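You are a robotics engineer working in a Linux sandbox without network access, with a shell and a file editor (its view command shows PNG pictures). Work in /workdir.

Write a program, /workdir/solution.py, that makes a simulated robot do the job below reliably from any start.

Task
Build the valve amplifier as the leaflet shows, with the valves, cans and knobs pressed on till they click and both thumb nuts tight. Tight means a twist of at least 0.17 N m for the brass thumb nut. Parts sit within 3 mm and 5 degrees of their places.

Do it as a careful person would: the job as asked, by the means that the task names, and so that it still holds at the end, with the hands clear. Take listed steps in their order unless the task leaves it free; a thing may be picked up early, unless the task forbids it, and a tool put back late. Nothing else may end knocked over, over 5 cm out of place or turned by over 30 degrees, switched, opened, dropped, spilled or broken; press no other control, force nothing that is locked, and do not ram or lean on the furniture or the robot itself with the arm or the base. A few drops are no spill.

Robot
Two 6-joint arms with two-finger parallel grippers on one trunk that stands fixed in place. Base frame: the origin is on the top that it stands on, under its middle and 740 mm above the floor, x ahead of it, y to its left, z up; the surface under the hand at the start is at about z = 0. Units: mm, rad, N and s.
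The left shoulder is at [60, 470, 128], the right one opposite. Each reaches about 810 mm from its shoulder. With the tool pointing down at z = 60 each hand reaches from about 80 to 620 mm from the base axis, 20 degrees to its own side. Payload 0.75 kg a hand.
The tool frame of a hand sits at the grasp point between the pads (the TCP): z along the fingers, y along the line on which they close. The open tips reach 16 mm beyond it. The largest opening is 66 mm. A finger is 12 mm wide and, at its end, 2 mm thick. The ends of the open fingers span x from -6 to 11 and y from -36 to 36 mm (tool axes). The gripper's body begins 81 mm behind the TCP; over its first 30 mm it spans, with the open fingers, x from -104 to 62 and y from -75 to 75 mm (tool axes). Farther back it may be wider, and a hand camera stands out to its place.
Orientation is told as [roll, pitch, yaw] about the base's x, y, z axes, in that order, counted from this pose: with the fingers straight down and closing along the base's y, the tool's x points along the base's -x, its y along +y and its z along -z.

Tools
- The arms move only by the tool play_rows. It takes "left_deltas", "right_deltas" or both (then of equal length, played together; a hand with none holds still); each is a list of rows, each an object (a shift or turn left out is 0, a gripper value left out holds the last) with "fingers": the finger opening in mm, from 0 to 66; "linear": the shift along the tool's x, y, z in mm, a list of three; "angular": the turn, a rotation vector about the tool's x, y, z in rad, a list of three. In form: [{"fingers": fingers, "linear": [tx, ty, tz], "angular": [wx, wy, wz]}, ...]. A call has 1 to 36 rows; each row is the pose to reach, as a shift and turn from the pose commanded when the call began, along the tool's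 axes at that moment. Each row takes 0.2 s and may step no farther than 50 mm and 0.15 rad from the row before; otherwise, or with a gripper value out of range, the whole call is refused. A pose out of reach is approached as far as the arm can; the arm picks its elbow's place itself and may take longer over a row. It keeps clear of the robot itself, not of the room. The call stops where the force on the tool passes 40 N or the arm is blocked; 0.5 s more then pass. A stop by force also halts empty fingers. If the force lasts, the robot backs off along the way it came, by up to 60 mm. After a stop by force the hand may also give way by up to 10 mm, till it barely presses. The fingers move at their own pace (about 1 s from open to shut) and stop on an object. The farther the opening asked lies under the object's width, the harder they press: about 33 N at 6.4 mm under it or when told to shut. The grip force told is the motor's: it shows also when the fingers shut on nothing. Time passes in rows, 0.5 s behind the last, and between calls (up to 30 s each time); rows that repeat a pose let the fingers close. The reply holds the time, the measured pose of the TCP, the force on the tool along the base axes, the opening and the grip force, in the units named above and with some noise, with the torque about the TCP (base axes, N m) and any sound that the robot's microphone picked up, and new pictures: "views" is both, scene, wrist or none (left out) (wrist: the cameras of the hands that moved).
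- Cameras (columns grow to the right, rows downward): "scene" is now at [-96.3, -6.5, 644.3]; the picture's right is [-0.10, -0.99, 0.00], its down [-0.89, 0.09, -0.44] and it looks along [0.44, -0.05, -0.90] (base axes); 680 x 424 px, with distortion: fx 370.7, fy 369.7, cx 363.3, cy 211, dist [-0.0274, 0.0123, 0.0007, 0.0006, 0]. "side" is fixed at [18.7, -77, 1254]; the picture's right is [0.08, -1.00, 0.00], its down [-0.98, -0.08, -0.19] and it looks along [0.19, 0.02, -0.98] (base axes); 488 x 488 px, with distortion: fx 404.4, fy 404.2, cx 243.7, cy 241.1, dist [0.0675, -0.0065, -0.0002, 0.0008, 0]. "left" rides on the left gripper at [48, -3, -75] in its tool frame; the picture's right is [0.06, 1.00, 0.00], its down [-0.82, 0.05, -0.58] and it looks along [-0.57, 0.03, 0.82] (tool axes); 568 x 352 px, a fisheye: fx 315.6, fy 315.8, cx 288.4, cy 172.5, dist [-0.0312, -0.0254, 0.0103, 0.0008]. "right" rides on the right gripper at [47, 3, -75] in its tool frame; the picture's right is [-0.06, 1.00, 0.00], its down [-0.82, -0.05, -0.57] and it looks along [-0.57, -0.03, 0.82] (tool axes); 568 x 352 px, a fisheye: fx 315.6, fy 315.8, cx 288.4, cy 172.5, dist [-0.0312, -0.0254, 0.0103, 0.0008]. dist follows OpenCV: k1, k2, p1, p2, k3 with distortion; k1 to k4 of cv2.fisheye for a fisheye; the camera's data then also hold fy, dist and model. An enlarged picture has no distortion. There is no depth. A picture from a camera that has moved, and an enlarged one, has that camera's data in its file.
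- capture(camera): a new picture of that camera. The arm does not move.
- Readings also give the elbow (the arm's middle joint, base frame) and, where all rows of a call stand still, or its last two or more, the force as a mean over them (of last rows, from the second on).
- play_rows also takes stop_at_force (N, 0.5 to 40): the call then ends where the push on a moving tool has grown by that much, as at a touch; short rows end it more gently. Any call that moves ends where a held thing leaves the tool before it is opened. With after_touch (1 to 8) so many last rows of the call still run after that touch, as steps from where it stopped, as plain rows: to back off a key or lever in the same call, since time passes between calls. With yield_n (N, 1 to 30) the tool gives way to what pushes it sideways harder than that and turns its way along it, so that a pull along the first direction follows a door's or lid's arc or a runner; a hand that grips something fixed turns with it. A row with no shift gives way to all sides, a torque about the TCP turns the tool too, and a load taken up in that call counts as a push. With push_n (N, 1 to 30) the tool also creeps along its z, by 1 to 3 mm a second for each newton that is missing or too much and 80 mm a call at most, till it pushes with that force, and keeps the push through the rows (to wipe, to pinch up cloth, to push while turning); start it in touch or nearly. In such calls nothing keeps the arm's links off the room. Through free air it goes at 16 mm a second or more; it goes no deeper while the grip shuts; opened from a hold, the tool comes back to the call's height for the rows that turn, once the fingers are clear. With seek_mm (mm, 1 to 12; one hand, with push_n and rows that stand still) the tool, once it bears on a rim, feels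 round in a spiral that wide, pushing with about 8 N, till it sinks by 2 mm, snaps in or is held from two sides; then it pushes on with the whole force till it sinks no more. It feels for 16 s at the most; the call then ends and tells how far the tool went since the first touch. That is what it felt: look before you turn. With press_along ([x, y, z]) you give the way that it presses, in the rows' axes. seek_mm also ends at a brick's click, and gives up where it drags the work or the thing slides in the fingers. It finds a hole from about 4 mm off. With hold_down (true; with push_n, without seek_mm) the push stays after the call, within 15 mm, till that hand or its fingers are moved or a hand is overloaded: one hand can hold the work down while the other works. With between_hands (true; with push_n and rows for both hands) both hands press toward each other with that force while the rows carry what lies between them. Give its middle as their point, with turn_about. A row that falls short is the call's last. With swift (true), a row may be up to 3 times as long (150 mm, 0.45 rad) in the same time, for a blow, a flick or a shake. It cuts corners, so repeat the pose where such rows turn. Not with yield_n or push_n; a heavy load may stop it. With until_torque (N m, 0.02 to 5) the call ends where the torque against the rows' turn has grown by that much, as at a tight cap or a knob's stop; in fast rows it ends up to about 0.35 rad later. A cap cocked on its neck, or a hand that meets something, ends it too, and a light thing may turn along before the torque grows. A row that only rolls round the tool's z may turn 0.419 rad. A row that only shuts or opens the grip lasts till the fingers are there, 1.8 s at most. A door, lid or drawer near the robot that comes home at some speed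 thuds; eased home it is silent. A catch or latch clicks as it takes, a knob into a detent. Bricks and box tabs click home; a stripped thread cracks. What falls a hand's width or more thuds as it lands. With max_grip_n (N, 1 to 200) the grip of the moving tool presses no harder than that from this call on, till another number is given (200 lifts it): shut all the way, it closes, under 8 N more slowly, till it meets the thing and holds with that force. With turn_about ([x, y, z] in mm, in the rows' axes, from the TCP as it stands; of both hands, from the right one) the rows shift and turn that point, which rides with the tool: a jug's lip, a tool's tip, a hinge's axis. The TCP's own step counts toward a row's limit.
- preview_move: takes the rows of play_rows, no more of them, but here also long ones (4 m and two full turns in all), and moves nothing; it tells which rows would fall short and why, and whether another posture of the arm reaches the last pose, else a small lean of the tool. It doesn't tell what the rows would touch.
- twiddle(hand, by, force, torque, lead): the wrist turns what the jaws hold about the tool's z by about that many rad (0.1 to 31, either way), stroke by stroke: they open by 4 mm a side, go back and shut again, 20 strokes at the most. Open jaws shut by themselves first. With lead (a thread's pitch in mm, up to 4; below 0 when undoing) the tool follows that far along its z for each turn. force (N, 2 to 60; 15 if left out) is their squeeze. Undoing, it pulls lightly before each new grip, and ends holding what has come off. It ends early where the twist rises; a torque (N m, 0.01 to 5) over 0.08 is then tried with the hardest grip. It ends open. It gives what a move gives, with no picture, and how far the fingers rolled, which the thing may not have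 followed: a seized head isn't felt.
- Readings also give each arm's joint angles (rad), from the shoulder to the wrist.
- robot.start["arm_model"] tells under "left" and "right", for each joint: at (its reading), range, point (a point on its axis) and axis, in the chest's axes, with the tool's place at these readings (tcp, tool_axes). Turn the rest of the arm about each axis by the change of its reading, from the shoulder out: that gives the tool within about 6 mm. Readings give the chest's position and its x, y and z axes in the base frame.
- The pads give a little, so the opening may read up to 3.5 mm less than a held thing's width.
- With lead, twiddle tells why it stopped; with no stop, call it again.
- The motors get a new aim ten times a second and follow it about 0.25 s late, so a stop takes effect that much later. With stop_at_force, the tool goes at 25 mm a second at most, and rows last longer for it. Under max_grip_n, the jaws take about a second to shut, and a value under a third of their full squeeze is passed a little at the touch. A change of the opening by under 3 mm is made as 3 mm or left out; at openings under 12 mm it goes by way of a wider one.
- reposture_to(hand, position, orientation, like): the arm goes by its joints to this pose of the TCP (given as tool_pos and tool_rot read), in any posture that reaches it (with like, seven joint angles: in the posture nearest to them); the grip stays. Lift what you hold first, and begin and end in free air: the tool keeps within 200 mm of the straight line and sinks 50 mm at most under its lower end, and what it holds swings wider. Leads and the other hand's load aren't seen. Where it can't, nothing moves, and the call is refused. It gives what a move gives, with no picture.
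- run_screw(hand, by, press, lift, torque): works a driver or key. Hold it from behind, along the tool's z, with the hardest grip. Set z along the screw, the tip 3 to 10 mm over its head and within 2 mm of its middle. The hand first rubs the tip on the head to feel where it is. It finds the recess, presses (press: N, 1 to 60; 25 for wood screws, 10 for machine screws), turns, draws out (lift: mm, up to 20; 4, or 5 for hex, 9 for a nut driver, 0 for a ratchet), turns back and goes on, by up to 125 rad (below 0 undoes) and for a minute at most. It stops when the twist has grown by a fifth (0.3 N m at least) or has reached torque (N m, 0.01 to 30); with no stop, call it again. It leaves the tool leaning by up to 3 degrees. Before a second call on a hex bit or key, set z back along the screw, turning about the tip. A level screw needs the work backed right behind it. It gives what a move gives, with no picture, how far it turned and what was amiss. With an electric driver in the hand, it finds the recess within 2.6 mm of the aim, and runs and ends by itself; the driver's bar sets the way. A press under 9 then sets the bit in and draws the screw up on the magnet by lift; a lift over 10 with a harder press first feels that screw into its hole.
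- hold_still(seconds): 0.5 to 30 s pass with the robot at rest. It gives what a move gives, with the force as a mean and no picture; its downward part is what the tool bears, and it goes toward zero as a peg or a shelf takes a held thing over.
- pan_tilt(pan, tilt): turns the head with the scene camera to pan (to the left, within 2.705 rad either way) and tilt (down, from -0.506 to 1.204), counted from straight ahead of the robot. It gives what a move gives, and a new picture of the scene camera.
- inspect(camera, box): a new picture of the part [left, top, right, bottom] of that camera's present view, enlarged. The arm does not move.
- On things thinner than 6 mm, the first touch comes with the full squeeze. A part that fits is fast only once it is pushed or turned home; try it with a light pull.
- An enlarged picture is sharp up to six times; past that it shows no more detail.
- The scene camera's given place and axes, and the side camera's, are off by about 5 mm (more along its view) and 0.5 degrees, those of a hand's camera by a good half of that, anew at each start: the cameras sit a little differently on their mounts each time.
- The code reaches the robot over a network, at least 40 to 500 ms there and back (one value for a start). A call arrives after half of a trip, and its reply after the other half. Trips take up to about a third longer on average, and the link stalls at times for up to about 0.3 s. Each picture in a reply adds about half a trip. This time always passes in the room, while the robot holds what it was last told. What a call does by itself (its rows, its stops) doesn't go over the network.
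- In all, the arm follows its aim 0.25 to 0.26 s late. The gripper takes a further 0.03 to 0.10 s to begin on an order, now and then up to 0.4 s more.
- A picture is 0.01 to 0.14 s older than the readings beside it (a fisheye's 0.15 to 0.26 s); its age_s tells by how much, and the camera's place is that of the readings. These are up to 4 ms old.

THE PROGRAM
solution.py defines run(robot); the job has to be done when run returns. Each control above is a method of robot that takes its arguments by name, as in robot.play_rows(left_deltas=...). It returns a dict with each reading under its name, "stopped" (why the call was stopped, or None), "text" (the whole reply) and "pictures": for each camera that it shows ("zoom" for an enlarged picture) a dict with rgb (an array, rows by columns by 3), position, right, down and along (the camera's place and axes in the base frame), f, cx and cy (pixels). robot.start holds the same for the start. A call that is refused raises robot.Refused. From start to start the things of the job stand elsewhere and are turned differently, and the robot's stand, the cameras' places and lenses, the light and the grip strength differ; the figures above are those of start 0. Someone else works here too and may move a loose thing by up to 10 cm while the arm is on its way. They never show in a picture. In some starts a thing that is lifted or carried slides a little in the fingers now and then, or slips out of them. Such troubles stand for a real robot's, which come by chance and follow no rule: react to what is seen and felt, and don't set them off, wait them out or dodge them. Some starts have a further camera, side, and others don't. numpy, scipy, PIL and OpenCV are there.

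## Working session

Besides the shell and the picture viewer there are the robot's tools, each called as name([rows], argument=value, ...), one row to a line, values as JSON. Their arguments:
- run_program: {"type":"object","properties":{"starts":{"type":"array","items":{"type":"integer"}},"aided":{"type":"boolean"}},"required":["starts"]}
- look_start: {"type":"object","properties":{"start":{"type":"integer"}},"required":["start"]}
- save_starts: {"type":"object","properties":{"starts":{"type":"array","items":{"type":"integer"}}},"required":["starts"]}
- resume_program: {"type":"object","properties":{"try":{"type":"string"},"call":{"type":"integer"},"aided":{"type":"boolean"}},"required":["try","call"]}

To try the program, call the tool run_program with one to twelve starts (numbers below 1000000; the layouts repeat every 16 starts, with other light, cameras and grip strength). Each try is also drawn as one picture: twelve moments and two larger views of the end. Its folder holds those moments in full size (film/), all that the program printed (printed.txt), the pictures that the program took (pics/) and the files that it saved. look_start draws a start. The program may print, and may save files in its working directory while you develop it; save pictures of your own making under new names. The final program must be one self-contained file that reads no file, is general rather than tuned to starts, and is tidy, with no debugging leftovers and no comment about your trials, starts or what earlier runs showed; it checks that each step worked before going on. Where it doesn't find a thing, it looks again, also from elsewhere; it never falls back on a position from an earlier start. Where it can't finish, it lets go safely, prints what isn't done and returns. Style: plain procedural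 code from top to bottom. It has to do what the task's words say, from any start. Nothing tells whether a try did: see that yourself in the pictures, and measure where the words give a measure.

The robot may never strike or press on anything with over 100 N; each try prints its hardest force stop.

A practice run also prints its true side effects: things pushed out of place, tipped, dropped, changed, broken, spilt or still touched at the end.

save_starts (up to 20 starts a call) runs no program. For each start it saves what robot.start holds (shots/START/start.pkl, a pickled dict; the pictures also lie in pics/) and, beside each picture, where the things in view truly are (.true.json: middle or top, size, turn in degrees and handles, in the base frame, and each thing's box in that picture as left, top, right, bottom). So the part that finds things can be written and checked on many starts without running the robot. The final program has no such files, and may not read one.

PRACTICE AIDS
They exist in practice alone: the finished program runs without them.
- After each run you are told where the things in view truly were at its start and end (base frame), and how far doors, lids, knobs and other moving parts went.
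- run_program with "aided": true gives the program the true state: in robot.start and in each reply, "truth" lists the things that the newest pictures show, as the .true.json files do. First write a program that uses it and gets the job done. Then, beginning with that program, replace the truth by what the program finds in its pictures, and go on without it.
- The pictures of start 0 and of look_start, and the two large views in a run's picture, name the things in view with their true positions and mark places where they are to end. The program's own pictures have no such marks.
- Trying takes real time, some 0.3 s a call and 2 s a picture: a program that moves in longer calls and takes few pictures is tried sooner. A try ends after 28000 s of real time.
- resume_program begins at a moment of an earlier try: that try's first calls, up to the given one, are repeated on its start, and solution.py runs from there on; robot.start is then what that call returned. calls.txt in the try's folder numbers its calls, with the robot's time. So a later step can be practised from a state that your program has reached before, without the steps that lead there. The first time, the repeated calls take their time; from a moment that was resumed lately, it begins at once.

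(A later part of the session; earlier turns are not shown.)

```bash
cd /workdir && cat src/10*.py src/20*.py src/30*.py src/40*.py
```

```text
"""Builds the valve amplifier with two soft arms.

The cameras and both arms are first calibrated against the dots on the chassis. Then each part
is found, picked, measured in the hand, put in its place and checked, in the leaflet's order.

Lengths are in mm and angles in rad. A pose is a 4 x 4 matrix. A part's own frame has its origin
in the middle of its lower end and z pointing up along it.
"""
import contextlib
import itertools
from types import SimpleNamespace as Record

import cv2
import numpy as np
from scipy import ndimage
from scipy.optimize import least_squares
from scipy.spatial import cKDTree
from scipy.spatial.transform import Rotation

# All that the program has found out so far; run() fills it.
S = Record()


class Trouble(Exception):
    """An attempt that did not work; the text says why."""


class Hopeless(Trouble):
    """A trouble that trying again will not mend."""


# ---------------------------------------------------------------- geometry

X, Y, Z = range(3)


def shift(x=0.0, y=0.0, z=0.0):
    offset = np.stack(np.broadcast_arrays(x, y, z), -1)
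    pose = np.tile(np.eye(4), offset.shape[:-1] + (1, 1))
    pose[..., :3, 3] = offset
    return pose


def turn(axis, angle):
    i, j = (axis + 1) % 3, (axis + 2) % 3
    pose = np.tile(np.eye(4), np.shape(angle) + (1, 1))
    pose[..., i, i] = pose[..., j, j] = np.cos(angle)
    pose[..., j, i] = np.sin(angle)
    pose[..., i, j] = -np.sin(angle)
    return pose


def frame(axes, origin):
    pose = np.eye(4)
    pose[:3, :3], pose[:3, 3] = axes, origin
    return pose


def from_vector(v):
    """The pose for a shift (first three numbers) and a rotation vector (last three)."""
    return frame(cv2.Rodrigues(np.array(v[3:], float))[0], v[:3])


def to_vector(pose):
    return np.concatenate([pose[..., :3, 3], Rotation.from_matrix(pose[..., :3, :3]).as_rotvec()], -1)


def inverse(pose):
    return np.linalg.inv(pose)


def apply(pose, points):
    """Points given in the frame of a pose (or of several), in the outer frame."""
    points = np.asarray(points, float)
    origin = pose[..., :3, 3] if points.ndim == 1 else pose[..., None, :3, 3]
    return points @ np.swapaxes(pose[..., :3, :3], -1, -2) + origin


def length(v):
    return np.linalg.norm(v, axis=-1)


def unit(v):
    return v / np.maximum(length(v), 1e-9)[..., None]


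def wrap(angle):
    return (angle + np.pi) % (2 * np.pi) - np.pi


def heading(v):
    return np.arctan2(v[..., 1], v[..., 0])


def circle(radius, z, angles):
    return np.stack(np.broadcast_arrays(radius * np.cos(angles), radius * np.sin(angles), z), -1)


def around(count):
    return np.arange(count) * 2 * np.pi / count


def grid(low, high, step, z=0.0):
    steps = np.broadcast_to(step, 2)
    x, y = np.meshgrid(*(np.arange(a, b + 1e-6, s) for a, b, s in zip(low, high, steps)), indexing="ij")
    return np.stack([x, y, np.full(x.shape, float(z))], -1)


def between(a, b, shares):
    """Poses on the straight way from a to b."""
    step = to_vector(inverse(a) @ b)
    return np.array([a @ from_vector(step * share) for share in shares])


# ---------------------------------------------------------------- the arms

LEFT, RIGHT = "left", "right"
SHOULDER = {LEFT: (60, 470, 128), RIGHT: (60, -470, 128)}
UPPER_ARM, CRANK, FOREARM, WRIST_TO_TCP = 305.94, 0.1974, 300.0, 199.8
LOWEST = np.array([-2.6, -1.5, 0.42, -2.3, 0.3, -2.98])  # clear of the stops and of singular postures
HIGHEST = np.array([2.6, 1.17, 2.95, 2.3, 2.14, 2.98])
PARKED = np.array([0.0, -0.6, 1.85, 0.0, 1.85, 0.0])
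DOWN = turn(Y, np.pi)
# Friction leaves each joint short of its aim. It lags by USUAL_LAG when it goes the way of the
# sign of DEAD_BAND, as it does on the way down, and by DEAD_BAND less when it goes the other way.
DEAD_BAND = np.array([0.007, 0.028, 0.013, 0.01, -0.01, 0.008])
USUAL_LAG = np.array([0.0035, -0.002, 0.001, 0.005, -0.005, 0.004])
RUN_UP = np.array([0.008, 0.022, 0.012, 0.01, -0.01, 0.008])
STIFFNESS = np.array([135, 280, 390, 65, 105, 5]) * 1000.0  # N mm for each rad of lag


def links(hand, q):
    """The frames of the elbow, the wrist and the tool for these joint angles."""
    elbow = shift(*SHOULDER[hand]) @ turn(Z, q[..., 0]) @ turn(Y, q[..., 1] + CRANK) @ shift(z=UPPER_ARM)
    wrist = elbow @ turn(Y, q[..., 2] - CRANK) @ shift(z=FOREARM)
    tool = wrist @ turn(Z, q[..., 3]) @ turn(Y, q[..., 4]) @ turn(Z, q[..., 5]) @ shift(z=WRIST_TO_TCP)
    return elbow, wrist, tool


def solve_joints(hand, pose):
    """Joint angles for a tool pose, elbow up; NaN where it is too far."""
    centre = pose[..., :3, 3] - WRIST_TO_TCP * pose[..., :3, 2] - SHOULDER[hand]
    far = length(centre)
    with np.errstate(invalid="ignore"):
        bend = np.arccos((far ** 2 - UPPER_ARM ** 2 - FOREARM ** 2) / (2 * UPPER_ARM * FOREARM))
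    lean = np.arccos(centre[..., 2] / far) - np.arctan2(FOREARM * np.sin(bend), UPPER_ARM + FOREARM * np.cos(bend))
    rest = turn(Y, -lean - bend) @ turn(Z, -heading(centre)) @ pose
    return np.stack([heading(centre), lean - CRANK, bend + CRANK, np.arctan2(rest[..., 1, 2], rest[..., 0, 2]),
                     np.arccos(np.clip(rest[..., 2, 2], -1, 1)), np.arctan2(rest[..., 2, 1], -rest[..., 2, 0])], -1)


def tool_pose(hand, motors):
    """Where the tool truly is at these motor readings."""
    arm = S.arms[hand]
    return arm.base @ links(hand, motors + arm.offsets)[2]


def motors_for(hand, pose):
    arm = S.arms[hand]
    return wrap(solve_joints(hand, inverse(arm.base) @ pose) - arm.offsets)


def joint_room(motors):
    """How far the nearest joint is from its limit; below zero where the pose is out of reach."""
    return np.nan_to_num(np.minimum(motors - LOWEST, HIGHEST - motors).min(-1), nan=-1.0)


def other_than(hand):
    return RIGHT if hand == LEFT else LEFT


def read_pose(hand):
    axes = Rotation.from_euler("xyz", S.now[hand + "_tool_rot"]).as_matrix()
    return frame(axes @ DOWN[:3, :3], S.now[hand + "_tool_pos"])


def motors_now(hand):
    return solve_joints(hand, read_pose(hand))


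def tool_now(hand):
    return tool_pose(hand, motors_now(hand))


def opening(hand):
    return S.now[hand + "_gripper_width"]


def act(name, **arguments):
    """One call to the robot; keeps its readings."""
    try:
        reply = getattr(S.robot, name)(**arguments)
    except S.robot.Refused as refusal:
        raise Trouble(f"the robot refused a call: {refusal}") from None
    if "left_tool_pos" in reply:
        S.now = reply
    S.clicks += any(sound in line for line in reply["text"].splitlines() if line.startswith("heard") for sound in ("snap", "click"))
    return reply


def rows_to(hand, aims):
    return [{"linear": v[:3].tolist(), "angular": v[3:].tolist()} for v in to_vector(inverse(S.arms[hand].aim) @ aims)]


def play(hand, aims, fingers=None, **options):
    """One call of rows; aims are poses as the motors read them. Tells whether all were played."""
    arm, rows = S.arms[hand], rows_to(hand, aims)
    if fingers is not None:
        rows[0]["fingers"] = float(fingers)
    reply = act("play_rows", **{hand + "_deltas": rows}, **options)
    arm.aim = aims[-1]
    played = not reply["stopped"] and "out of reach" not in reply["text"]
    if not played or "push_n" in options:
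        lose_aim(hand)
    if arm.held and "left the tool" in str(reply["stopped"]):
        lose_hold(hand)
    return played


def lose_hold(hand):
    held, S.arms[hand].held = S.arms[hand].held, None
    S.lost_at = (tool_now(hand) @ held.pose)[:3, 3]
    raise Trouble(f"the {held.kind.name} slipped out of the {hand} hand")


def lose_aim(hand):
    """After a stop or a push the commanded pose is only known to be near the measured one."""
    arm = S.arms[hand]
    arm.goal, arm.backwards, arm.aim_known = motors_now(hand), np.zeros(6), False
    arm.aim = links(hand, arm.goal + arm.lag)[2]


def reset_aim(hand):
    """In free air, command a known pose again. Where the robot refuses, the estimate has to do for the next move."""
    arm = S.arms[hand]
    if not arm.aim_known:
        lose_aim(hand)
        angles = Rotation.from_matrix((arm.aim @ DOWN)[:3, :3]).as_euler("xyz")
        with contextlib.suppress(Trouble):
            act("reposture_to", hand=hand, position=arm.aim[:3, 3].tolist(), orientation=angles.tolist(),
                like=list(S.now[hand + "_joint angles"]))
            arm.aim_known = True


def follow(hand, waypoints, step=45.0, **options):
    """Go by the joints through these motor angles, about `step` mm a row, making up for friction."""
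    arm = S.arms[hand]
    aims, last = [], solve_joints(hand, arm.aim)
    for goal in waypoints:
        arm.backwards = np.where(abs(goal - arm.goal) > 2e-4, (goal - arm.goal) * DEAD_BAND < 0, arm.backwards)
        ends = np.array([arm.goal, goal]) + arm.lag - DEAD_BAND * arm.backwards
        fine = links(hand, np.linspace(*ends, 13))[2]
        moves = to_vector(inverse(fine[:-1]) @ fine[1:])
        count = int(12 * max(length(moves[:, :3]).max() / step, length(moves[:, 3:]).max() / 0.135)) + 1
        rows = np.linspace(*ends, count + 1)[1:]
        jump = to_vector(inverse(links(hand, last)[2]) @ links(hand, rows[0])[2])
        if length(jump[:3]) > 49 or length(jump[3:]) > 0.145:
            aims.append((last + rows[0]) / 2)
        aims += list(rows)
        arm.goal, last = goal, rows[-1]
    poses = links(hand, np.array(aims))[2]
    return all(play(hand, poses[first:first + 36], **options) for first in range(0, len(poses), 36))


def set_fingers(hand, width, **options):
    return play(hand, S.arms[hand].aim[None], fingers=width, **options)


def tool_goal(hand):
    return tool_pose(hand, S.arms[hand].goal)


def slide(hand, end, step=12.0, **options):
    """Move the tool in a straight line to a pose."""
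    way = to_vector(inverse(tool_goal(hand)) @ end)
    count = int(max(length(way[:3]) / step, length(way[3:]) / 0.1)) + 1
    motors = motors_for(hand, between(tool_goal(hand), end, np.linspace(0, 1, count + 1)[1:]))
    if joint_room(motors).min() < -0.12:
        raise Trouble("a straight move is out of reach")
    return follow(hand, [*motors, motors[-1]], **options)


def learn_lag(hand):
    arm = S.arms[hand]
    arm.lag = np.clip(arm.lag + 0.8 * (arm.goal - motors_now(hand)), USUAL_LAG - 0.02, USUAL_LAG + 0.02)


def settle(hand, pose, within=0.6):
    """Bring the tool exactly to a pose in free air, learning how far each joint lags."""
    goal = motors_for(hand, pose)
    if joint_room(goal) < -0.1:
        raise Trouble("the place is out of reach")
    reset_aim(hand)
    for _ in range(4):
        if not follow(hand, goal - np.outer((1, 1, 0.5, 0.15, 0, 0), RUN_UP)) or length(S.now[hand + "_contact_force"]) > 22:
            raise Trouble("the hand met something on its way")
        note("   settle", hand, tool_now(hand)[:3, 3] - pose[:3, 3], 1000 * (goal - motors_now(hand)))  # dev
        learn_lag(hand)
        if length(tool_now(hand)[:3, 3] - pose[:3, 3]) < within:
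            break


def reach_in(hand, pose):
    """Slide the open fingers on to a pose, stopping at a touch. Tells whether they got there."""
    for _ in range(3):
        free = slide(hand, pose, stop_at_force=12)
        miss = to_vector(inverse(pose) @ tool_now(hand))[:3]
        note("reached", miss, free)  # dev
        if not free or length(miss) < 3:
            break
        learn_lag(hand)
    return miss[2] > -4.5


# ---------------------------------------------------------------- cameras

SCENE = "scene"
WORK_AREA = [(20, -480, 0), (20, 380, 0), (720, -600, 60), (720, 420, 60), (150, -560, 60), (150, 420, 60)]


def given_pose(picture):
    u, _, v = np.linalg.svd(np.column_stack([picture["right"], picture["down"], picture["along"]]))
    return frame(u @ v, picture["position"])


def camera_pose(camera, given=None):
    """The true pose of a camera: now, or when it was said to be at `given`."""
    if camera == SCENE:
        return S.scene_pose
    arm = S.arms[camera]
    motors = motors_now(camera) if given is None else solve_joints(camera, given @ inverse(arm.given_mount))
    return tool_pose(camera, motors) @ arm.mount


def raw_pixels(camera, rays):
    """Where rays in a camera's frame fall in its plain, distorted picture."""
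    lens = S.robot.start["pictures"][camera]
    off_axis = np.maximum(length(rays[:, :2]), 1e-9)
    angle = np.arctan2(off_axis, rays[:, 2])
    radius = angle if lens.get("model") == "fisheye" else np.tan(np.minimum(angle, 1.05))
    radius = radius * (1 + lens["dist"][0] * radius ** 2 + lens["dist"][1] * radius ** 4)
    return rays[:, :2] * (lens["f"] * radius / off_axis)[:, None] + (lens["cx"], lens["cy"])


def box_round(camera, points):
    """The part of a camera's picture that holds these points."""
    pixels = raw_pixels(camera, apply(inverse(camera_pose(camera)), points))
    size = S.robot.start["pictures"][camera]["rgb"].shape[1::-1]
    return np.clip(pixels.min(0), 0, size), np.clip(pixels.max(0), 0, size)


def enlarge(camera, low, high):
    if (high - low).min() < 8:
        raise Trouble(f"the place is out of the {camera} camera's view")
    box = [int(v) for v in (*np.floor(low), *np.ceil(high))]
    picture = act("inspect", camera=camera, box=box)["pictures"]["zoom"]
    given = given_pose(picture)
    return Record(camera=camera, rgb=picture["rgb"], f=picture["f"], centre=np.array([picture["cx"], picture["cy"]]),
                  given=given, pose=camera_pose(camera, given), hidden_by=hand_hulls(camera))


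def look(camera, points):
    """An enlarged picture that shows these points."""
    return enlarge(camera, *box_round(camera, np.asarray(points, float)))


def panorama(points, tiles=3, f=1000.0):
    """One sharp picture from the scene camera, put together from enlarged ones."""
    low, high = box_round(SCENE, np.asarray(points, float))
    size = (high - low) / tiles
    parts = [enlarge(SCENE, np.maximum(low + size * cell - 2, low), np.minimum(low + size * np.add(cell, 1) + 2, high))
             for cell in np.ndindex(tiles, tiles)]
    corners = np.array([(np.array([(0, 0), p.rgb.shape[1::-1]]) - p.centre) * f / p.f for p in parts]).reshape(-1, 2)
    centre = -np.floor(corners.min(0))
    width, height = np.ceil(corners.max(0) + centre).astype(int)
    rgb = np.zeros((height, width, 3), np.uint8)
    for part in parts:
        scale = f / part.f
        matrix = np.column_stack([scale * np.eye(2), centre - scale * part.centre])
        warped = cv2.warpAffine(part.rgb, matrix, (width, height))
        shown = cv2.warpAffine(np.uint8(part.rgb.any(-1)), matrix, (width, height), flags=cv2.INTER_NEAREST)
        inside = cv2.erode(shown, np.ones((3, 3))) > 0
        rgb[inside] = warped[inside]
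    return Record(camera=SCENE, rgb=rgb, f=f, centre=centre, pose=S.scene_pose, hidden_by=[])


def project(view, points, pose=None):
    local = apply(inverse(view.pose if pose is None else pose), points)
    return view.f * local[..., :2] / np.maximum(local[..., 2:], 1.0) + view.centre


def on_level(view, pixels, z):
    """The points at height z that these pixels show."""
    flat = (np.asarray(pixels, float) - view.centre) / view.f
    rays = np.concatenate([flat, np.ones_like(flat[..., :1])], -1) @ view.pose[:3, :3].T
    return view.pose[:3, 3] + rays * ((z - view.pose[2, 3]) / np.minimum(rays[..., 2:], -1e-3))


def pixels_per_mm(view, point):
    return view.f / max(apply(inverse(view.pose), point)[2], 1.0)


def cube(centre, half):
    return np.asarray(centre, float) + np.multiply(half, 2 * np.array(list(np.ndindex(2, 2, 2))) - 1)
```

```bash
cd /workdir && cat src/44*.py src/46*.py src/48*.py
```

```text
# ---------------------------------------------------------------- what the parts look like

ANY, RED, YELLOW, BLUE, BLACK, COPPER, BRASS, GREY, PAPER, DARK = range(10)
# Each colour's log(red / green), log(blue / green) and log(brightness) against the chassis's
# plate: the middles, then the spreads.
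COLOURS = {RED: ((0.9, 0.06, -1.0), (0.4, 0.2, 0.9)), YELLOW: ((0.12, -1.15, -0.6), (0.15, 0.55, 0.9)),
           BLUE: ((-0.38, 0.75, -0.85), (0.28, 0.33, 0.9)), BLACK: ((-0.06, 0.12, -1.7), (0.25, 0.25, 0.75)),
           COPPER: ((0.42, -0.27, -0.85), (0.2, 0.2, 0.9)), BRASS: ((0.21, -0.92, -1.0), (0.13, 0.35, 1.3)),
           GREY: ((-0.07, 0.15, -0.4), (0.13, 0.13, 1.2)), PAPER: ((0, 0.05, 0.05), (0.12, 0.2, 0.35)),
           DARK: ((0.2, -0.2, -2.2), (1.5, 1.5, 1.0))}
UP, UNDER = (0, 0, 1), (0, 0, -1)


def piece(points, colour=ANY, weight=1.0, facing=None, solid=False):
    """A convex piece of a thing. A flat one shows only from the side that it is facing."""
    return Record(points=np.asarray(points, float), colour=colour, weight=weight, facing=facing, solid=solid)


def disc(radius, z, x=0.0, y=0.0):
    return circle(radius, z, around(32)) + (x, y, 0)


def drum(radius, low, high, rounding=0.0):
    bends = np.linspace(0, np.pi / 2, 5 if rounding else 1)
    return np.concatenate([disc(radius, low)] + [disc(radius - rounding * (1 - np.cos(a)), high - rounding * (1 - np.sin(a)))
                                                 for a in bends])


def rounded_block(half, rounding):
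    ball = unit(np.array([p for p in np.ndindex(3, 3, 3) if p != (1, 1, 1)]) - 1.0)
    return (cube((0, 0, half[2]), np.subtract(half, rounding))[:, None] + rounding * ball).reshape(-1, 3)


def part_kind(name, shape, half, height, mark, sign, grip, width=None, plugs_in=False, most_tilt=np.pi):
    """At the point `mark` a part shows its `sign`: a colour, or rings of these radii.
    For fitting it is held from above at the height `grip`, where it is `width` wide."""
    return Record(name=name, shape=shape, half=np.broadcast_to(half, 2), is_round=np.isscalar(half), height=height,
                  mark=np.array(mark, float), sign=sign, grip=grip, width=width or 2 * np.min(half), plugs_in=plugs_in,
                  most_tilt=most_tilt, corners=np.concatenate([part.points for part in shape]))


def plug():
    return [piece(drum(9.3, 2, 13), ANY, 0.4), piece(drum(4, 0, 13), ANY, 0.4)]


def valve(name, colour, radius, height):
    glass = radius - 0.9
    dome = np.concatenate([disc((glass - 2.2) * np.cos(a), height - 8.7 + 4.8 * np.sin(a)) for a in np.linspace(-1.3, 1.3, 7)])
    shape = [piece(drum(radius, 13, 31.5, 0.8), colour, 1.6, solid=True), piece(drum(glass, 31.5, height, 7.5), ANY, 0.5),
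             piece(disc(radius, 13), colour, 0.5, UNDER), piece(disc(radius - 0.5, 31.5), ANY, 0.5, UP), piece(dome, ANY, 0.5, solid=True),
             *(piece(disc(glass - 0.7, z), ANY, 0.4, solid=True) for z in (36, height - 15.5))] + plug()
    return part_kind(name, shape, radius, height, (0, 0, 22), colour, height - 12, 2 * glass, plugs_in=True)


def tube(radius, bore, low, high, colour, inside):
    return [piece(drum(radius, low, high), colour), piece(disc(radius, high), colour, 1.0, UP),
            piece(disc(bore, high), inside, 1.0 + 4 / bore, UP), piece(disc(bore, 0), inside, 1.0, UNDER)]


RECTIFIER = valve("rectifier valve", BLACK, 16, 99)
POWER_VALVE = valve("power valve", RED, 15.5, 89)
INPUT_VALVE = valve("input valve", YELLOW, 14.5, 69)
CAN = part_kind("capacitor can", [piece(drum(15, 13, 71, 1.5), BLUE, solid=True), piece(disc(12, 71), GREY, 0.7, UP)] + plug(),
                15, 71, (0, 0, 38), BLUE, 59, plugs_in=True)
SHIELD = part_kind("valve shield", tube(20, 17.7, 0, 66, COPPER, ANY), 20, 66, (0, 0, 22), COPPER, 60, most_tilt=np.pi / 2)
SPACER = part_kind("guard spacer", tube(10, 2.9, 0, 52, GREY, DARK), 10, 52, (0, 0, 52), (2.9, 10), 48, most_tilt=np.pi / 2)
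NUT = part_kind("thumb nut", [piece(drum(12.2, 5, 14, 0.6), BRASS), piece(disc(11.7, 14), BRASS, 0.7, UP), piece(disc(2.75, 14), ANY, 2.0, UP)],
                12.2, 14, (0, 0, 12), BRASS, 19)
KNOB = part_kind("knob", [piece(drum(13.7, 0, 18, 1.0), BLACK), piece(disc(12.2, 18), GREY, 1.0, UP)], 13.7, 18, (0, 0, 18), (12.2,), 19)
TRANSFORMER = part_kind(
    "output transformer",
    [piece(rounded_block((26, 23, 25), 4), BLACK), piece(cube((0, 0, 50), (26, 10, 0)), GREY, 1.0, UP),
     *(piece(cube((side * 26, 0, 35), (0, 10, 15)), GREY, 0.7, (side, 0, 0)) for side in (-1, 1))],
    (26, 23), 50, (0, 0, 15), BLACK, 42)
GUARD = part_kind(
    "valve guard",
    [piece(cube((0, 0, 5), (156, 28, 0)), GREY, 0.6, UP),
     *(piece(disc(radius, 5, side * x), ANY, 1.0, UP) for radius, x in ((21.4, 30), (17.9, 88), (3, 143)) for side in (-1, 1))],
    (156, 28), 5, (30, 0, 5), (21.4,), 8, most_tilt=0.3)
KINDS = (TRANSFORMER, RECTIFIER, CAN, POWER_VALVE, INPUT_VALVE, SHIELD, SPACER, GUARD, NUT, KNOB)
LEAFLET_HALF, LEAFLET_SLANT, LEAFLET_LEAN = 214, 292, 0.61
GUARD_REST_Z = 16.0

# The chassis's frame lies on the table under its middle, x along it and y towards its back.
CHASSIS_HALF = (172, 100)
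PLATE_Z, SOCKET_Z, STUD_TOP, SHAFT_TOP = 45.0, 59.5, 114.0, 58.0
FRONT_ROW, BACK_ROW = -8, 62
SOCKETS = np.array([(x, FRONT_ROW, SOCKET_Z) for x in (-88, -30, 30, 88)] + [(x, BACK_ROW, SOCKET_Z) for x in (-52, 0, 52)])
PIN_HOLES = np.concatenate([socket + circle(8.73, 0, around(8)) for socket in SOCKETS])
DIAL_DOTS = np.concatenate([circle(18.77, PLATE_Z, np.radians(np.linspace(-45, 225, 11))) + (x, -71.1, 0)
                            for x in (-49.4, 49.4)])
DOTS = np.concatenate([PIN_HOLES, DIAL_DOTS])


def pair(kind, x, y, z):
    return [(kind, shift(side * x, y, z)) for side in (-1, 1)]


# The leaflet's steps in their order: each part's kind and its seat on the chassis.
STEPS = (pair(TRANSFORMER, 119, 61, PLATE_Z) + [(RECTIFIER, shift(0, BACK_ROW, 46.5))] + pair(CAN, 52, BACK_ROW, 46.5)
         + pair(POWER_VALVE, 88, FRONT_ROW, 46.5) + pair(INPUT_VALVE, 30, FRONT_ROW, 46.5) + pair(SHIELD, 30, FRONT_ROW, PLATE_Z)
         + pair(SPACER, 143, FRONT_ROW, PLATE_Z) + [(GUARD, shift(0, FRONT_ROW, 97))] + pair(NUT, 143, FRONT_ROW, 102)
         + pair(KNOB, 50, -72, 47.5))


# ---------------------------------------------------------------- fitting shapes to pictures

DIRECTIONS = 12


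def tint_of(rgb):
    red, green, blue = np.log(np.moveaxis(rgb, -1, 0) + np.float32(0.04))
    return np.stack([red - green, blue - green, (red + green + blue) / 3], -1)


def patch(view, points, detail):
    """The part of a view round these points, at most `detail` pixels a mm, as edge and colour maps."""
    pixels = project(view, points)
    size = view.rgb.shape[1::-1]
    low, high = np.clip(pixels.min(0), 0, size).astype(int), np.clip(pixels.max(0) + 1, 0, size).astype(int)
    scale = pixels_per_mm(view, np.mean(points, 0))
    shrink = min(1.0, detail / scale)
    if (high - low).min() * shrink < 8:
        return None
    crop = view.rgb[low[1]:high[1], low[0]:high[0]]
    rgb = cv2.resize(np.float32(crop / S.white[view.camera]), None, fx=shrink, fy=shrink, interpolation=cv2.INTER_AREA)
    smooth = cv2.GaussianBlur(rgb, (0, 0), 0.9)
    down, across = np.gradient(smooth, axis=(0, 1))
    xx, xy, yy = (across * across).sum(-1), (across * down).sum(-1), (down * down).sum(-1)
    slopes = np.array([np.sqrt(abs(xx * c * c + 2 * xy * c * s + yy * s * s))
                       for c, s, _ in circle(1, 0, around(DIRECTIONS) / 2).astype(np.float32)])
    edges = np.maximum(slopes - np.roll(slopes, DIRECTIONS // 2, 0) - 0.004, 0)
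    edges *= cv2.erode(np.uint8(rgb.any(-1)), np.ones((7, 7)))
    return Record(camera=view.camera, pose=view.pose, f=view.f * shrink, centre=(view.centre - low + 0.5) * shrink - 0.5,
                  scale=scale * shrink, edges=edges / (edges + 0.012), hidden_by=view.hidden_by, tint=tint_of(smooth))


def likeness(tint, colour):
    """From 0 to 1: how well these tints match a colour."""
    if colour == ANY:
        return np.ones(tint.shape[:-1], np.float32)
    middle, spread = np.float32(COLOURS[colour])
    return 1 / (1 + (((tint - middle) / spread) ** 2).sum(-1) ** 2)


def hull_of(pixels):
    return cv2.convexHull(np.float32(pixels), returnPoints=False)[:, 0]


def silhouette(view, points):
    pixels = project(view, points)
    return pixels[hull_of(pixels)]


def within(pixels, corners, margin=0.0):
    """Which pixels lie inside a convex hull by more than the margin."""
    along = unit(np.roll(corners, -1, 0) - corners)
    inward = along[:, ::-1] * (-1, 1)
    return (pixels @ inward.T - (corners * inward).sum(1)).min(1) > margin


def outline(view, pieces, pose, spacing=2.5):
    """Points on the edges that a thing shows, with each one's inward direction in the picture."""
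    eye = apply(inverse(pose), view.pose[:3, 3])
    shown = []
    for part in pieces:
        middle = part.points.mean(0)
        if part.facing is None or unit(eye - middle) @ part.facing > 0.12:
            pixels = project(view, apply(pose, part.points))
            ring = hull_of(pixels)
            shown.append((part, length(eye - middle), part.points[ring], pixels[ring]))
    covers = [(-1, silhouette(view, points)) for points in view.hidden_by]
    covers += [(far, pixels) for part, far, _, pixels in shown if part.solid]
    rows = []
    for part, far, corners, pixels in shown:
        sides = np.roll(pixels, -1, 0) - pixels
        marks = np.append(0, length(sides).cumsum())
        count = int(marks[-1] * far / view.f / spacing) + 4
        at = (np.arange(count) + 0.5) * marks[-1] / count
        side = np.searchsorted(marks, at) - 1
        share = ((at - marks[side]) / np.diff(marks)[side])[:, None]
        points = corners[side] + share * (np.roll(corners, -1, 0) - corners)[side]
        seen = project(view, apply(pose, points))
        clear = ((seen > 2) & (seen < np.array(view.tint.shape[1::-1]) - 3)).all(1)
        for nearer, cover in covers:
            if nearer < far:
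                clear &= ~within(seen, cover, -1.0)
        rows.append(np.column_stack([points, unit(sides[side])[:, ::-1] * (-1, 1), np.full(count, part.colour),
                                     np.full(count, part.weight)])[clear])
    rows = np.concatenate(rows)
    return Record(points=rows[:, :3], inward=rows[:, 3:5], colours=rows[:, 5].astype(int), weights=rows[:, 6],
                  direction=np.round(heading(rows[:, 3:5]) * DIRECTIONS / np.pi).astype(int) % DIRECTIONS)


def inset(view):
    """How many pixels inside an edge its colour is read."""
    return 1.6 + 0.3 * view.scale


def nearest_pixel(image, pixels):
    height, width = image.shape[:2]
    return np.clip((pixels[..., 1] + 0.5).astype(int), 0, height - 1), np.clip((pixels[..., 0] + 0.5).astype(int), 0, width - 1)


def rough_scores(view, pieces, pose, shifts):
    """How well a pose fits a picture after each of many shifts, give or take a millimetre or two."""
    if not hasattr(view, "wide_edges"):
        view.wide_edges = np.array([cv2.blur(cv2.dilate(e, np.ones((3, 3))), (3, 3)) for e in view.edges])
        view.likeness = np.array([likeness(view.tint, colour) for colour in range(len(COLOURS) + 1)])
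    line = outline(view, pieces, pose, 4.0)
    back = inverse(view.pose)
    local = np.float32(apply(back @ pose, line.points)) + np.float32(shifts @ back[:3, :3].T)[:, None]
    pixels = local[..., :2] * (np.float32(view.f) / np.maximum(local[..., 2:], 1)) + np.float32(view.centre)
    edge = view.wide_edges[(line.direction, *nearest_pixel(view.tint, pixels))]
    colour = view.likeness[(line.colours, *nearest_pixel(view.tint, pixels + np.float32((inset(view) + 1) * line.inward)))]
    return (edge * (0.2 + 0.8 * colour)) @ line.weights / (line.weights.sum() + 3)


def edge_offsets(view, line, pose, reach):
    """For each outline point: how far inward the matching edge lies, and how sure that is."""
    steps = np.arange(-int(3 * reach) - 2, int(3 * reach) + 3)
    pixels = project(view, apply(pose, line.points))[:, None] + steps[:, None] * line.inward[:, None]
    layers = np.broadcast_to(line.direction[:, None], pixels.shape[:2])
    edge = ndimage.map_coordinates(view.edges, [layers, pixels[..., 1], pixels[..., 0]], order=1)
    before, here, after = edge[:, :-2], edge[:, 1:-1], edge[:, 2:]
    offsets = steps[1:-1] + np.clip(0.5 * (after - before) / np.maximum(2 * here - before - after, 1e-6), -0.5, 0.5)
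    sure = here * (here > before) * (here >= after) * np.exp(-0.5 * (offsets / reach) ** 2)
    tint = view.tint[nearest_pixel(view.tint, pixels[:, 1:-1] + inset(view) * line.inward[:, None])]
    for colour in np.unique(line.colours):
        sure[line.colours == colour] *= 0.2 + 0.8 * likeness(tint[line.colours == colour], colour)
    return (sure ** 2 * offsets).sum(1) / ((sure ** 2).sum(1) + 1e-9), sure.max(1, initial=0)


def refine(views, pieces, start, pivot, doubt, reaches=(2.0, 1.5, 1.0, 0.7, 0.5, 0.3, 0.3)):
    """Fit a pose to the edges in these patches. Gives it with a score from 0 to 1 for each patch.

    `doubt` tells how far the pose may be off: a shift and a turn in the frame `pivot`."""
    change, pose, local = np.zeros(6), start, inverse(pivot) @ start
    for reach in reaches:
        nudged = pivot @ np.array([from_vector(change + d) for d in np.diag([1e-3] * 6)]) @ local
        normal, pull, scores = np.diag(np.power(doubt, -2.0)), -change * np.power(doubt, -2.0), []
        for view in views:
            line = outline(view, pieces, pose)
            spread = max(reach * view.scale, 0.9)
            offsets, sure = edge_offsets(view, line, pose, spread)
            moves = project(view, apply(nudged, line.points)) - project(view, apply(pose, line.points))
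            slopes = (moves * line.inward).sum(-1) / 1e-3
            weights = sure * line.weights / spread ** 2
            normal, pull = normal + (slopes * weights) @ slopes.T, pull + slopes @ (weights * offsets)
            scores.append(sure @ line.weights / (line.weights.sum() + 5))
        change = change + np.linalg.solve(normal, pull)
        pose = pivot @ from_vector(change) @ local
    return pose, np.array(scores)


# ---------------------------------------------------------------- what is in the way

def solid(pose, half, low, high, rounding=0.0):
    """An upright box in a frame, its corners rounded; fully rounded it is a cylinder."""
    middle = pose @ shift(z=(low + high) / 2)
    return Record(middle=middle[:3, 3], inverse=inverse(middle), rounding=rounding,
                  half=np.append(np.broadcast_to(half, 2), (high - low) / 2))


def distance(points, solids, beyond=60.0):
    """From each point to the nearest solid, below zero inside it, and `beyond` at the most."""
    nearest = np.full(points.shape[:-1], beyond)
    for thing in solids:
        gap = abs(apply(thing.inverse, points)) - thing.half
        near = gap.max(-1) < nearest
        flat = gap[near, :2] + thing.rounding
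        both = np.stack([length(np.maximum(flat, 0)) + np.minimum(flat.max(-1), 0) - thing.rounding, gap[near, 2]], -1)
        nearest[near] = np.minimum(nearest[near], length(np.maximum(both, 0)) + np.minimum(both.max(-1), 0))
    return nearest


def part_solid(kind, pose):
    return solid(pose, kind.half, 0, kind.height, kind.half[0] if kind.is_round else 0)


def post_solids():
    return [solid(np.eye(4), 58, 0, 50, 58), solid(shift(-10), 42, 0, 700, 42)]


def fixed_solids():
    """The chassis, the robot's post and the feet of its arms."""
    solids = [solid(S.chassis, CHASSIS_HALF, 0, PLATE_Z + 2), *post_solids()]
    for hand in (LEFT, RIGHT):
        foot = shift(*SHOULDER[hand][:2])
        solids += [solid(foot, 110, 0, 72, 110), solid(foot, 65, 0, 170, 65)]
    return solids


def room_solids():
    """The wall behind the table, the neighbours' work on both sides, and the leaflet."""
    solids = [solid(shift(835), (100, 2000), 0, 2000), solid(shift(700, 640), (180, 200), 0, 250),
              solid(shift(700, -880), (180, 200), 0, 250)]
    if S.leaflet is not None:
        solids.append(solid(S.leaflet @ shift(5), (5, LEAFLET_HALF), 0, LEAFLET_SLANT))
    return solids


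def chassis_solids():
    """What stands on the chassis."""
    solids = [solid(S.chassis @ shift(x, y), 17, 0, SOCKET_Z, 17) for x, y, _ in SOCKETS]
    solids += [solid(S.chassis @ shift(x, FRONT_ROW), 3, 0, STUD_TOP, 3) for x in (-143, 143)]
    solids += [solid(S.chassis @ shift(x, -72), 4, 0, SHAFT_TOP, 4) for x in (-50, 50)]
    return solids + [part_solid(kind, S.chassis @ seat) for kind, seat in S.fitted]


def obstacles(leave_out=None):
    """All that is known to be in the way; before the survey, anything may stand anywhere on the table."""
    if not S.loose and not S.fitted:
        return [*post_solids(), solid(shift(400), (400, 900), 0, 120), solid(shift(700), (110, 900), 0, 250)]
    loose = [part_solid(part.kind, part.pose) for part in S.loose if part is not leave_out]
    return fixed_solids() + room_solids() + chassis_solids() + loose


# The gripper's rail, its camera and the bracket behind, as middles and half sizes in the tool frame.
HAND_BOXES = (((1, 0, -89), (22, 75, 12)), ((49, 0, -87), (13, 22, 13)), ((-79, 0, -118), (25, 25, 22)),
              ((-20, 0, -120), (60, 30, 22)))
BODY = np.concatenate([middle + half * (2 * np.array(list(np.ndindex(3, 1 + half[1] // 11, 2))) / (2, half[1] // 11, 1) - 1)
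                       for middle, half in HAND_BOXES])
WRIST, WRIST_RADIUS = np.array([(0, 0, -150), (0, 0, -200)]), 48
TIP = 16.0


def finger_points(width, rises=(0, 4, 9, 15, 22, 30, 40, 52, 65, 78, 92)):
    """Points on each of the two fingers, at these distances from their tips."""
    return np.array([[(across * min(6 + 0.3 * rise, 27), side * (width / 2 + out * min(2 + 0.37 * rise, 26)), TIP - rise)
                      for rise in rises for across in (-1, 0, 1) for out in (0, 1)] for side in (-1, 1)])


def part_points(kind):
    rim = disc(kind.half[0], 0)[::4] if kind.is_round else grid(-kind.half, kind.half, kind.half / (kind.half // 20 + 1)).reshape(-1, 3)
    return np.concatenate([rim + (0, 0, z) for z in np.linspace(0, kind.height, kind.height // 20 + 2)])


def hand_hulls(camera):
    """The convex pieces of the hands that may hide things from a camera."""
    hulls = []
    for hand in (LEFT, RIGHT) if camera == SCENE else (camera,):
        boxes = [cube(middle, half) for middle, half in HAND_BOXES if camera == SCENE]
        hulls += [apply(tool_now(hand), points) for points in (*finger_points(opening(hand), (0, 60)), *boxes)]
    return hulls


def hand_solids(tool, width):
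    fingers = [solid(tool @ shift(y=side * (width / 2 + thick / 2)), (half, thick / 2), TIP - rise, TIP - rise + 16)
               for side in (-1, 1) for rise in (16, 32, 48, 64, 80) for half, thick in [(6 + 0.3 * rise, 2 + 0.37 * rise)]]
    boxes = [solid(tool @ shift(*middle), half[:2], -half[2], half[2]) for middle, half in HAND_BOXES]
    return fingers + boxes + [solid(tool, WRIST_RADIUS, -250, -110, WRIST_RADIUS)]


def other_hand(hand):
    other = other_than(hand)
    held, tool = S.arms[other].held, tool_now(other)
    return hand_solids(tool, opening(other)) + ([part_solid(held.kind, tool @ held.pose)] if held else [])


def room_for_hand(tools, width, solids):
    """How near the hand comes to these solids at each tool pose; its body has to keep farther off."""
    body, wrist = apply(tools, BODY), apply(tools, WRIST)
    return np.minimum.reduce([distance(apply(tools, finger_points(width).reshape(-1, 3)), solids).min(-1),
                              np.minimum(distance(body, solids), body[..., 2] - 20).min(-1) - 6,
                              np.minimum(distance(wrist, solids, 120.0), wrist[..., 2] - 20).min(-1) - WRIST_RADIUS])


def room_on_the_way(hand, tools, solids):
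    """Like room_for_hand, with what the hand carries, and keeping above things that may have been moved."""
    held = S.arms[hand].held
    points = finger_points(opening(hand), (0,)).reshape(-1, 3)
    if held:
        points = np.concatenate([points, apply(held.pose, part_points(held.kind))])
    points = apply(tools, points)
    return np.minimum(room_for_hand(tools, opening(hand), solids), np.minimum(distance(points, solids), points[..., 2] - 42).min(-1))


def raised(hand, motors, level, swing):
    """These motor angles with the tool brought up to a level: straight up, or by swinging the shoulder."""
    tool = tool_pose(hand, motors)
    rise = max(level - tool[2, 3], 0)
    straight = motors_for(hand, shift(z=rise) @ tool)
    if not swing and joint_room(straight) > 0:
        return straight
    wrist = links(hand, motors)[1][:3, 3] - SHOULDER[hand]
    return motors - min(rise / length(wrist), max(np.arctan2(length(wrist[:2]), wrist[2]) - 0.4, 0)) * np.eye(6)[1]


def travel(hand, goal, **options):
    """Go to these motor angles on the lowest way that keeps clear of everything known."""
    if joint_room(goal) < -0.15:
        raise Trouble("the place is out of reach")
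    reset_aim(hand)
    here, solids = S.arms[hand].goal, obstacles() + other_hand(hand)
    shares = np.linspace(0, 1, 14)[:, None]
    ends = room_on_the_way(hand, tool_pose(hand, np.array([here, goal])), solids)
    ways = []
    for level in (0, *range(90, 370, 25)):
        for swing in (False, True) if level else (False,):
            way = np.array([here, raised(hand, here, level, swing), raised(hand, goal, level, swing), goal])
            motors = (way[:-1, None] + shares * np.diff(way, axis=0)[:, None]).reshape(-1, 6)
            tools = tool_pose(hand, motors)
            from_ends = length(tools[:, :3, 3] - tools[[0, -1], None, :3, 3])
            wanted = np.minimum((ends[:, None] + 0.3 * from_ends).min(0), 30) - 2
            lack = max((wanted - room_on_the_way(hand, tools, solids)).max(), 0)
            ways.append(Record(lack=lack, cost=lack + 0.03 * level, waypoints=way[1:]))
        best = min(ways, key=lambda w: w.cost)
        if best.cost <= 0.03 * level:
            break
    note("  travel", hand, tool_pose(hand, goal)[:3, 3], "level", (best.cost - best.lack) / 0.03, "lack", best.lack, ends)  # dev
    if best.lack > 20 or ends[1] < -8:
        raise Trouble("there is no clear way for the hand")
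    if not follow(hand, [*best.waypoints, goal], 30.0 if S.arms[hand].held else 45.0, **options):
        raise Trouble("the hand was stopped on its way")


def park(hand):
    if abs(S.arms[hand].goal - PARKED).max() > 0.01:
        travel(hand, PARKED)


def approach(hand, pose, **options):
    """Travel to a pose in free air and settle there."""
    travel(hand, motors_for(hand, pose) - RUN_UP, **options)
    settle(hand, pose)
```

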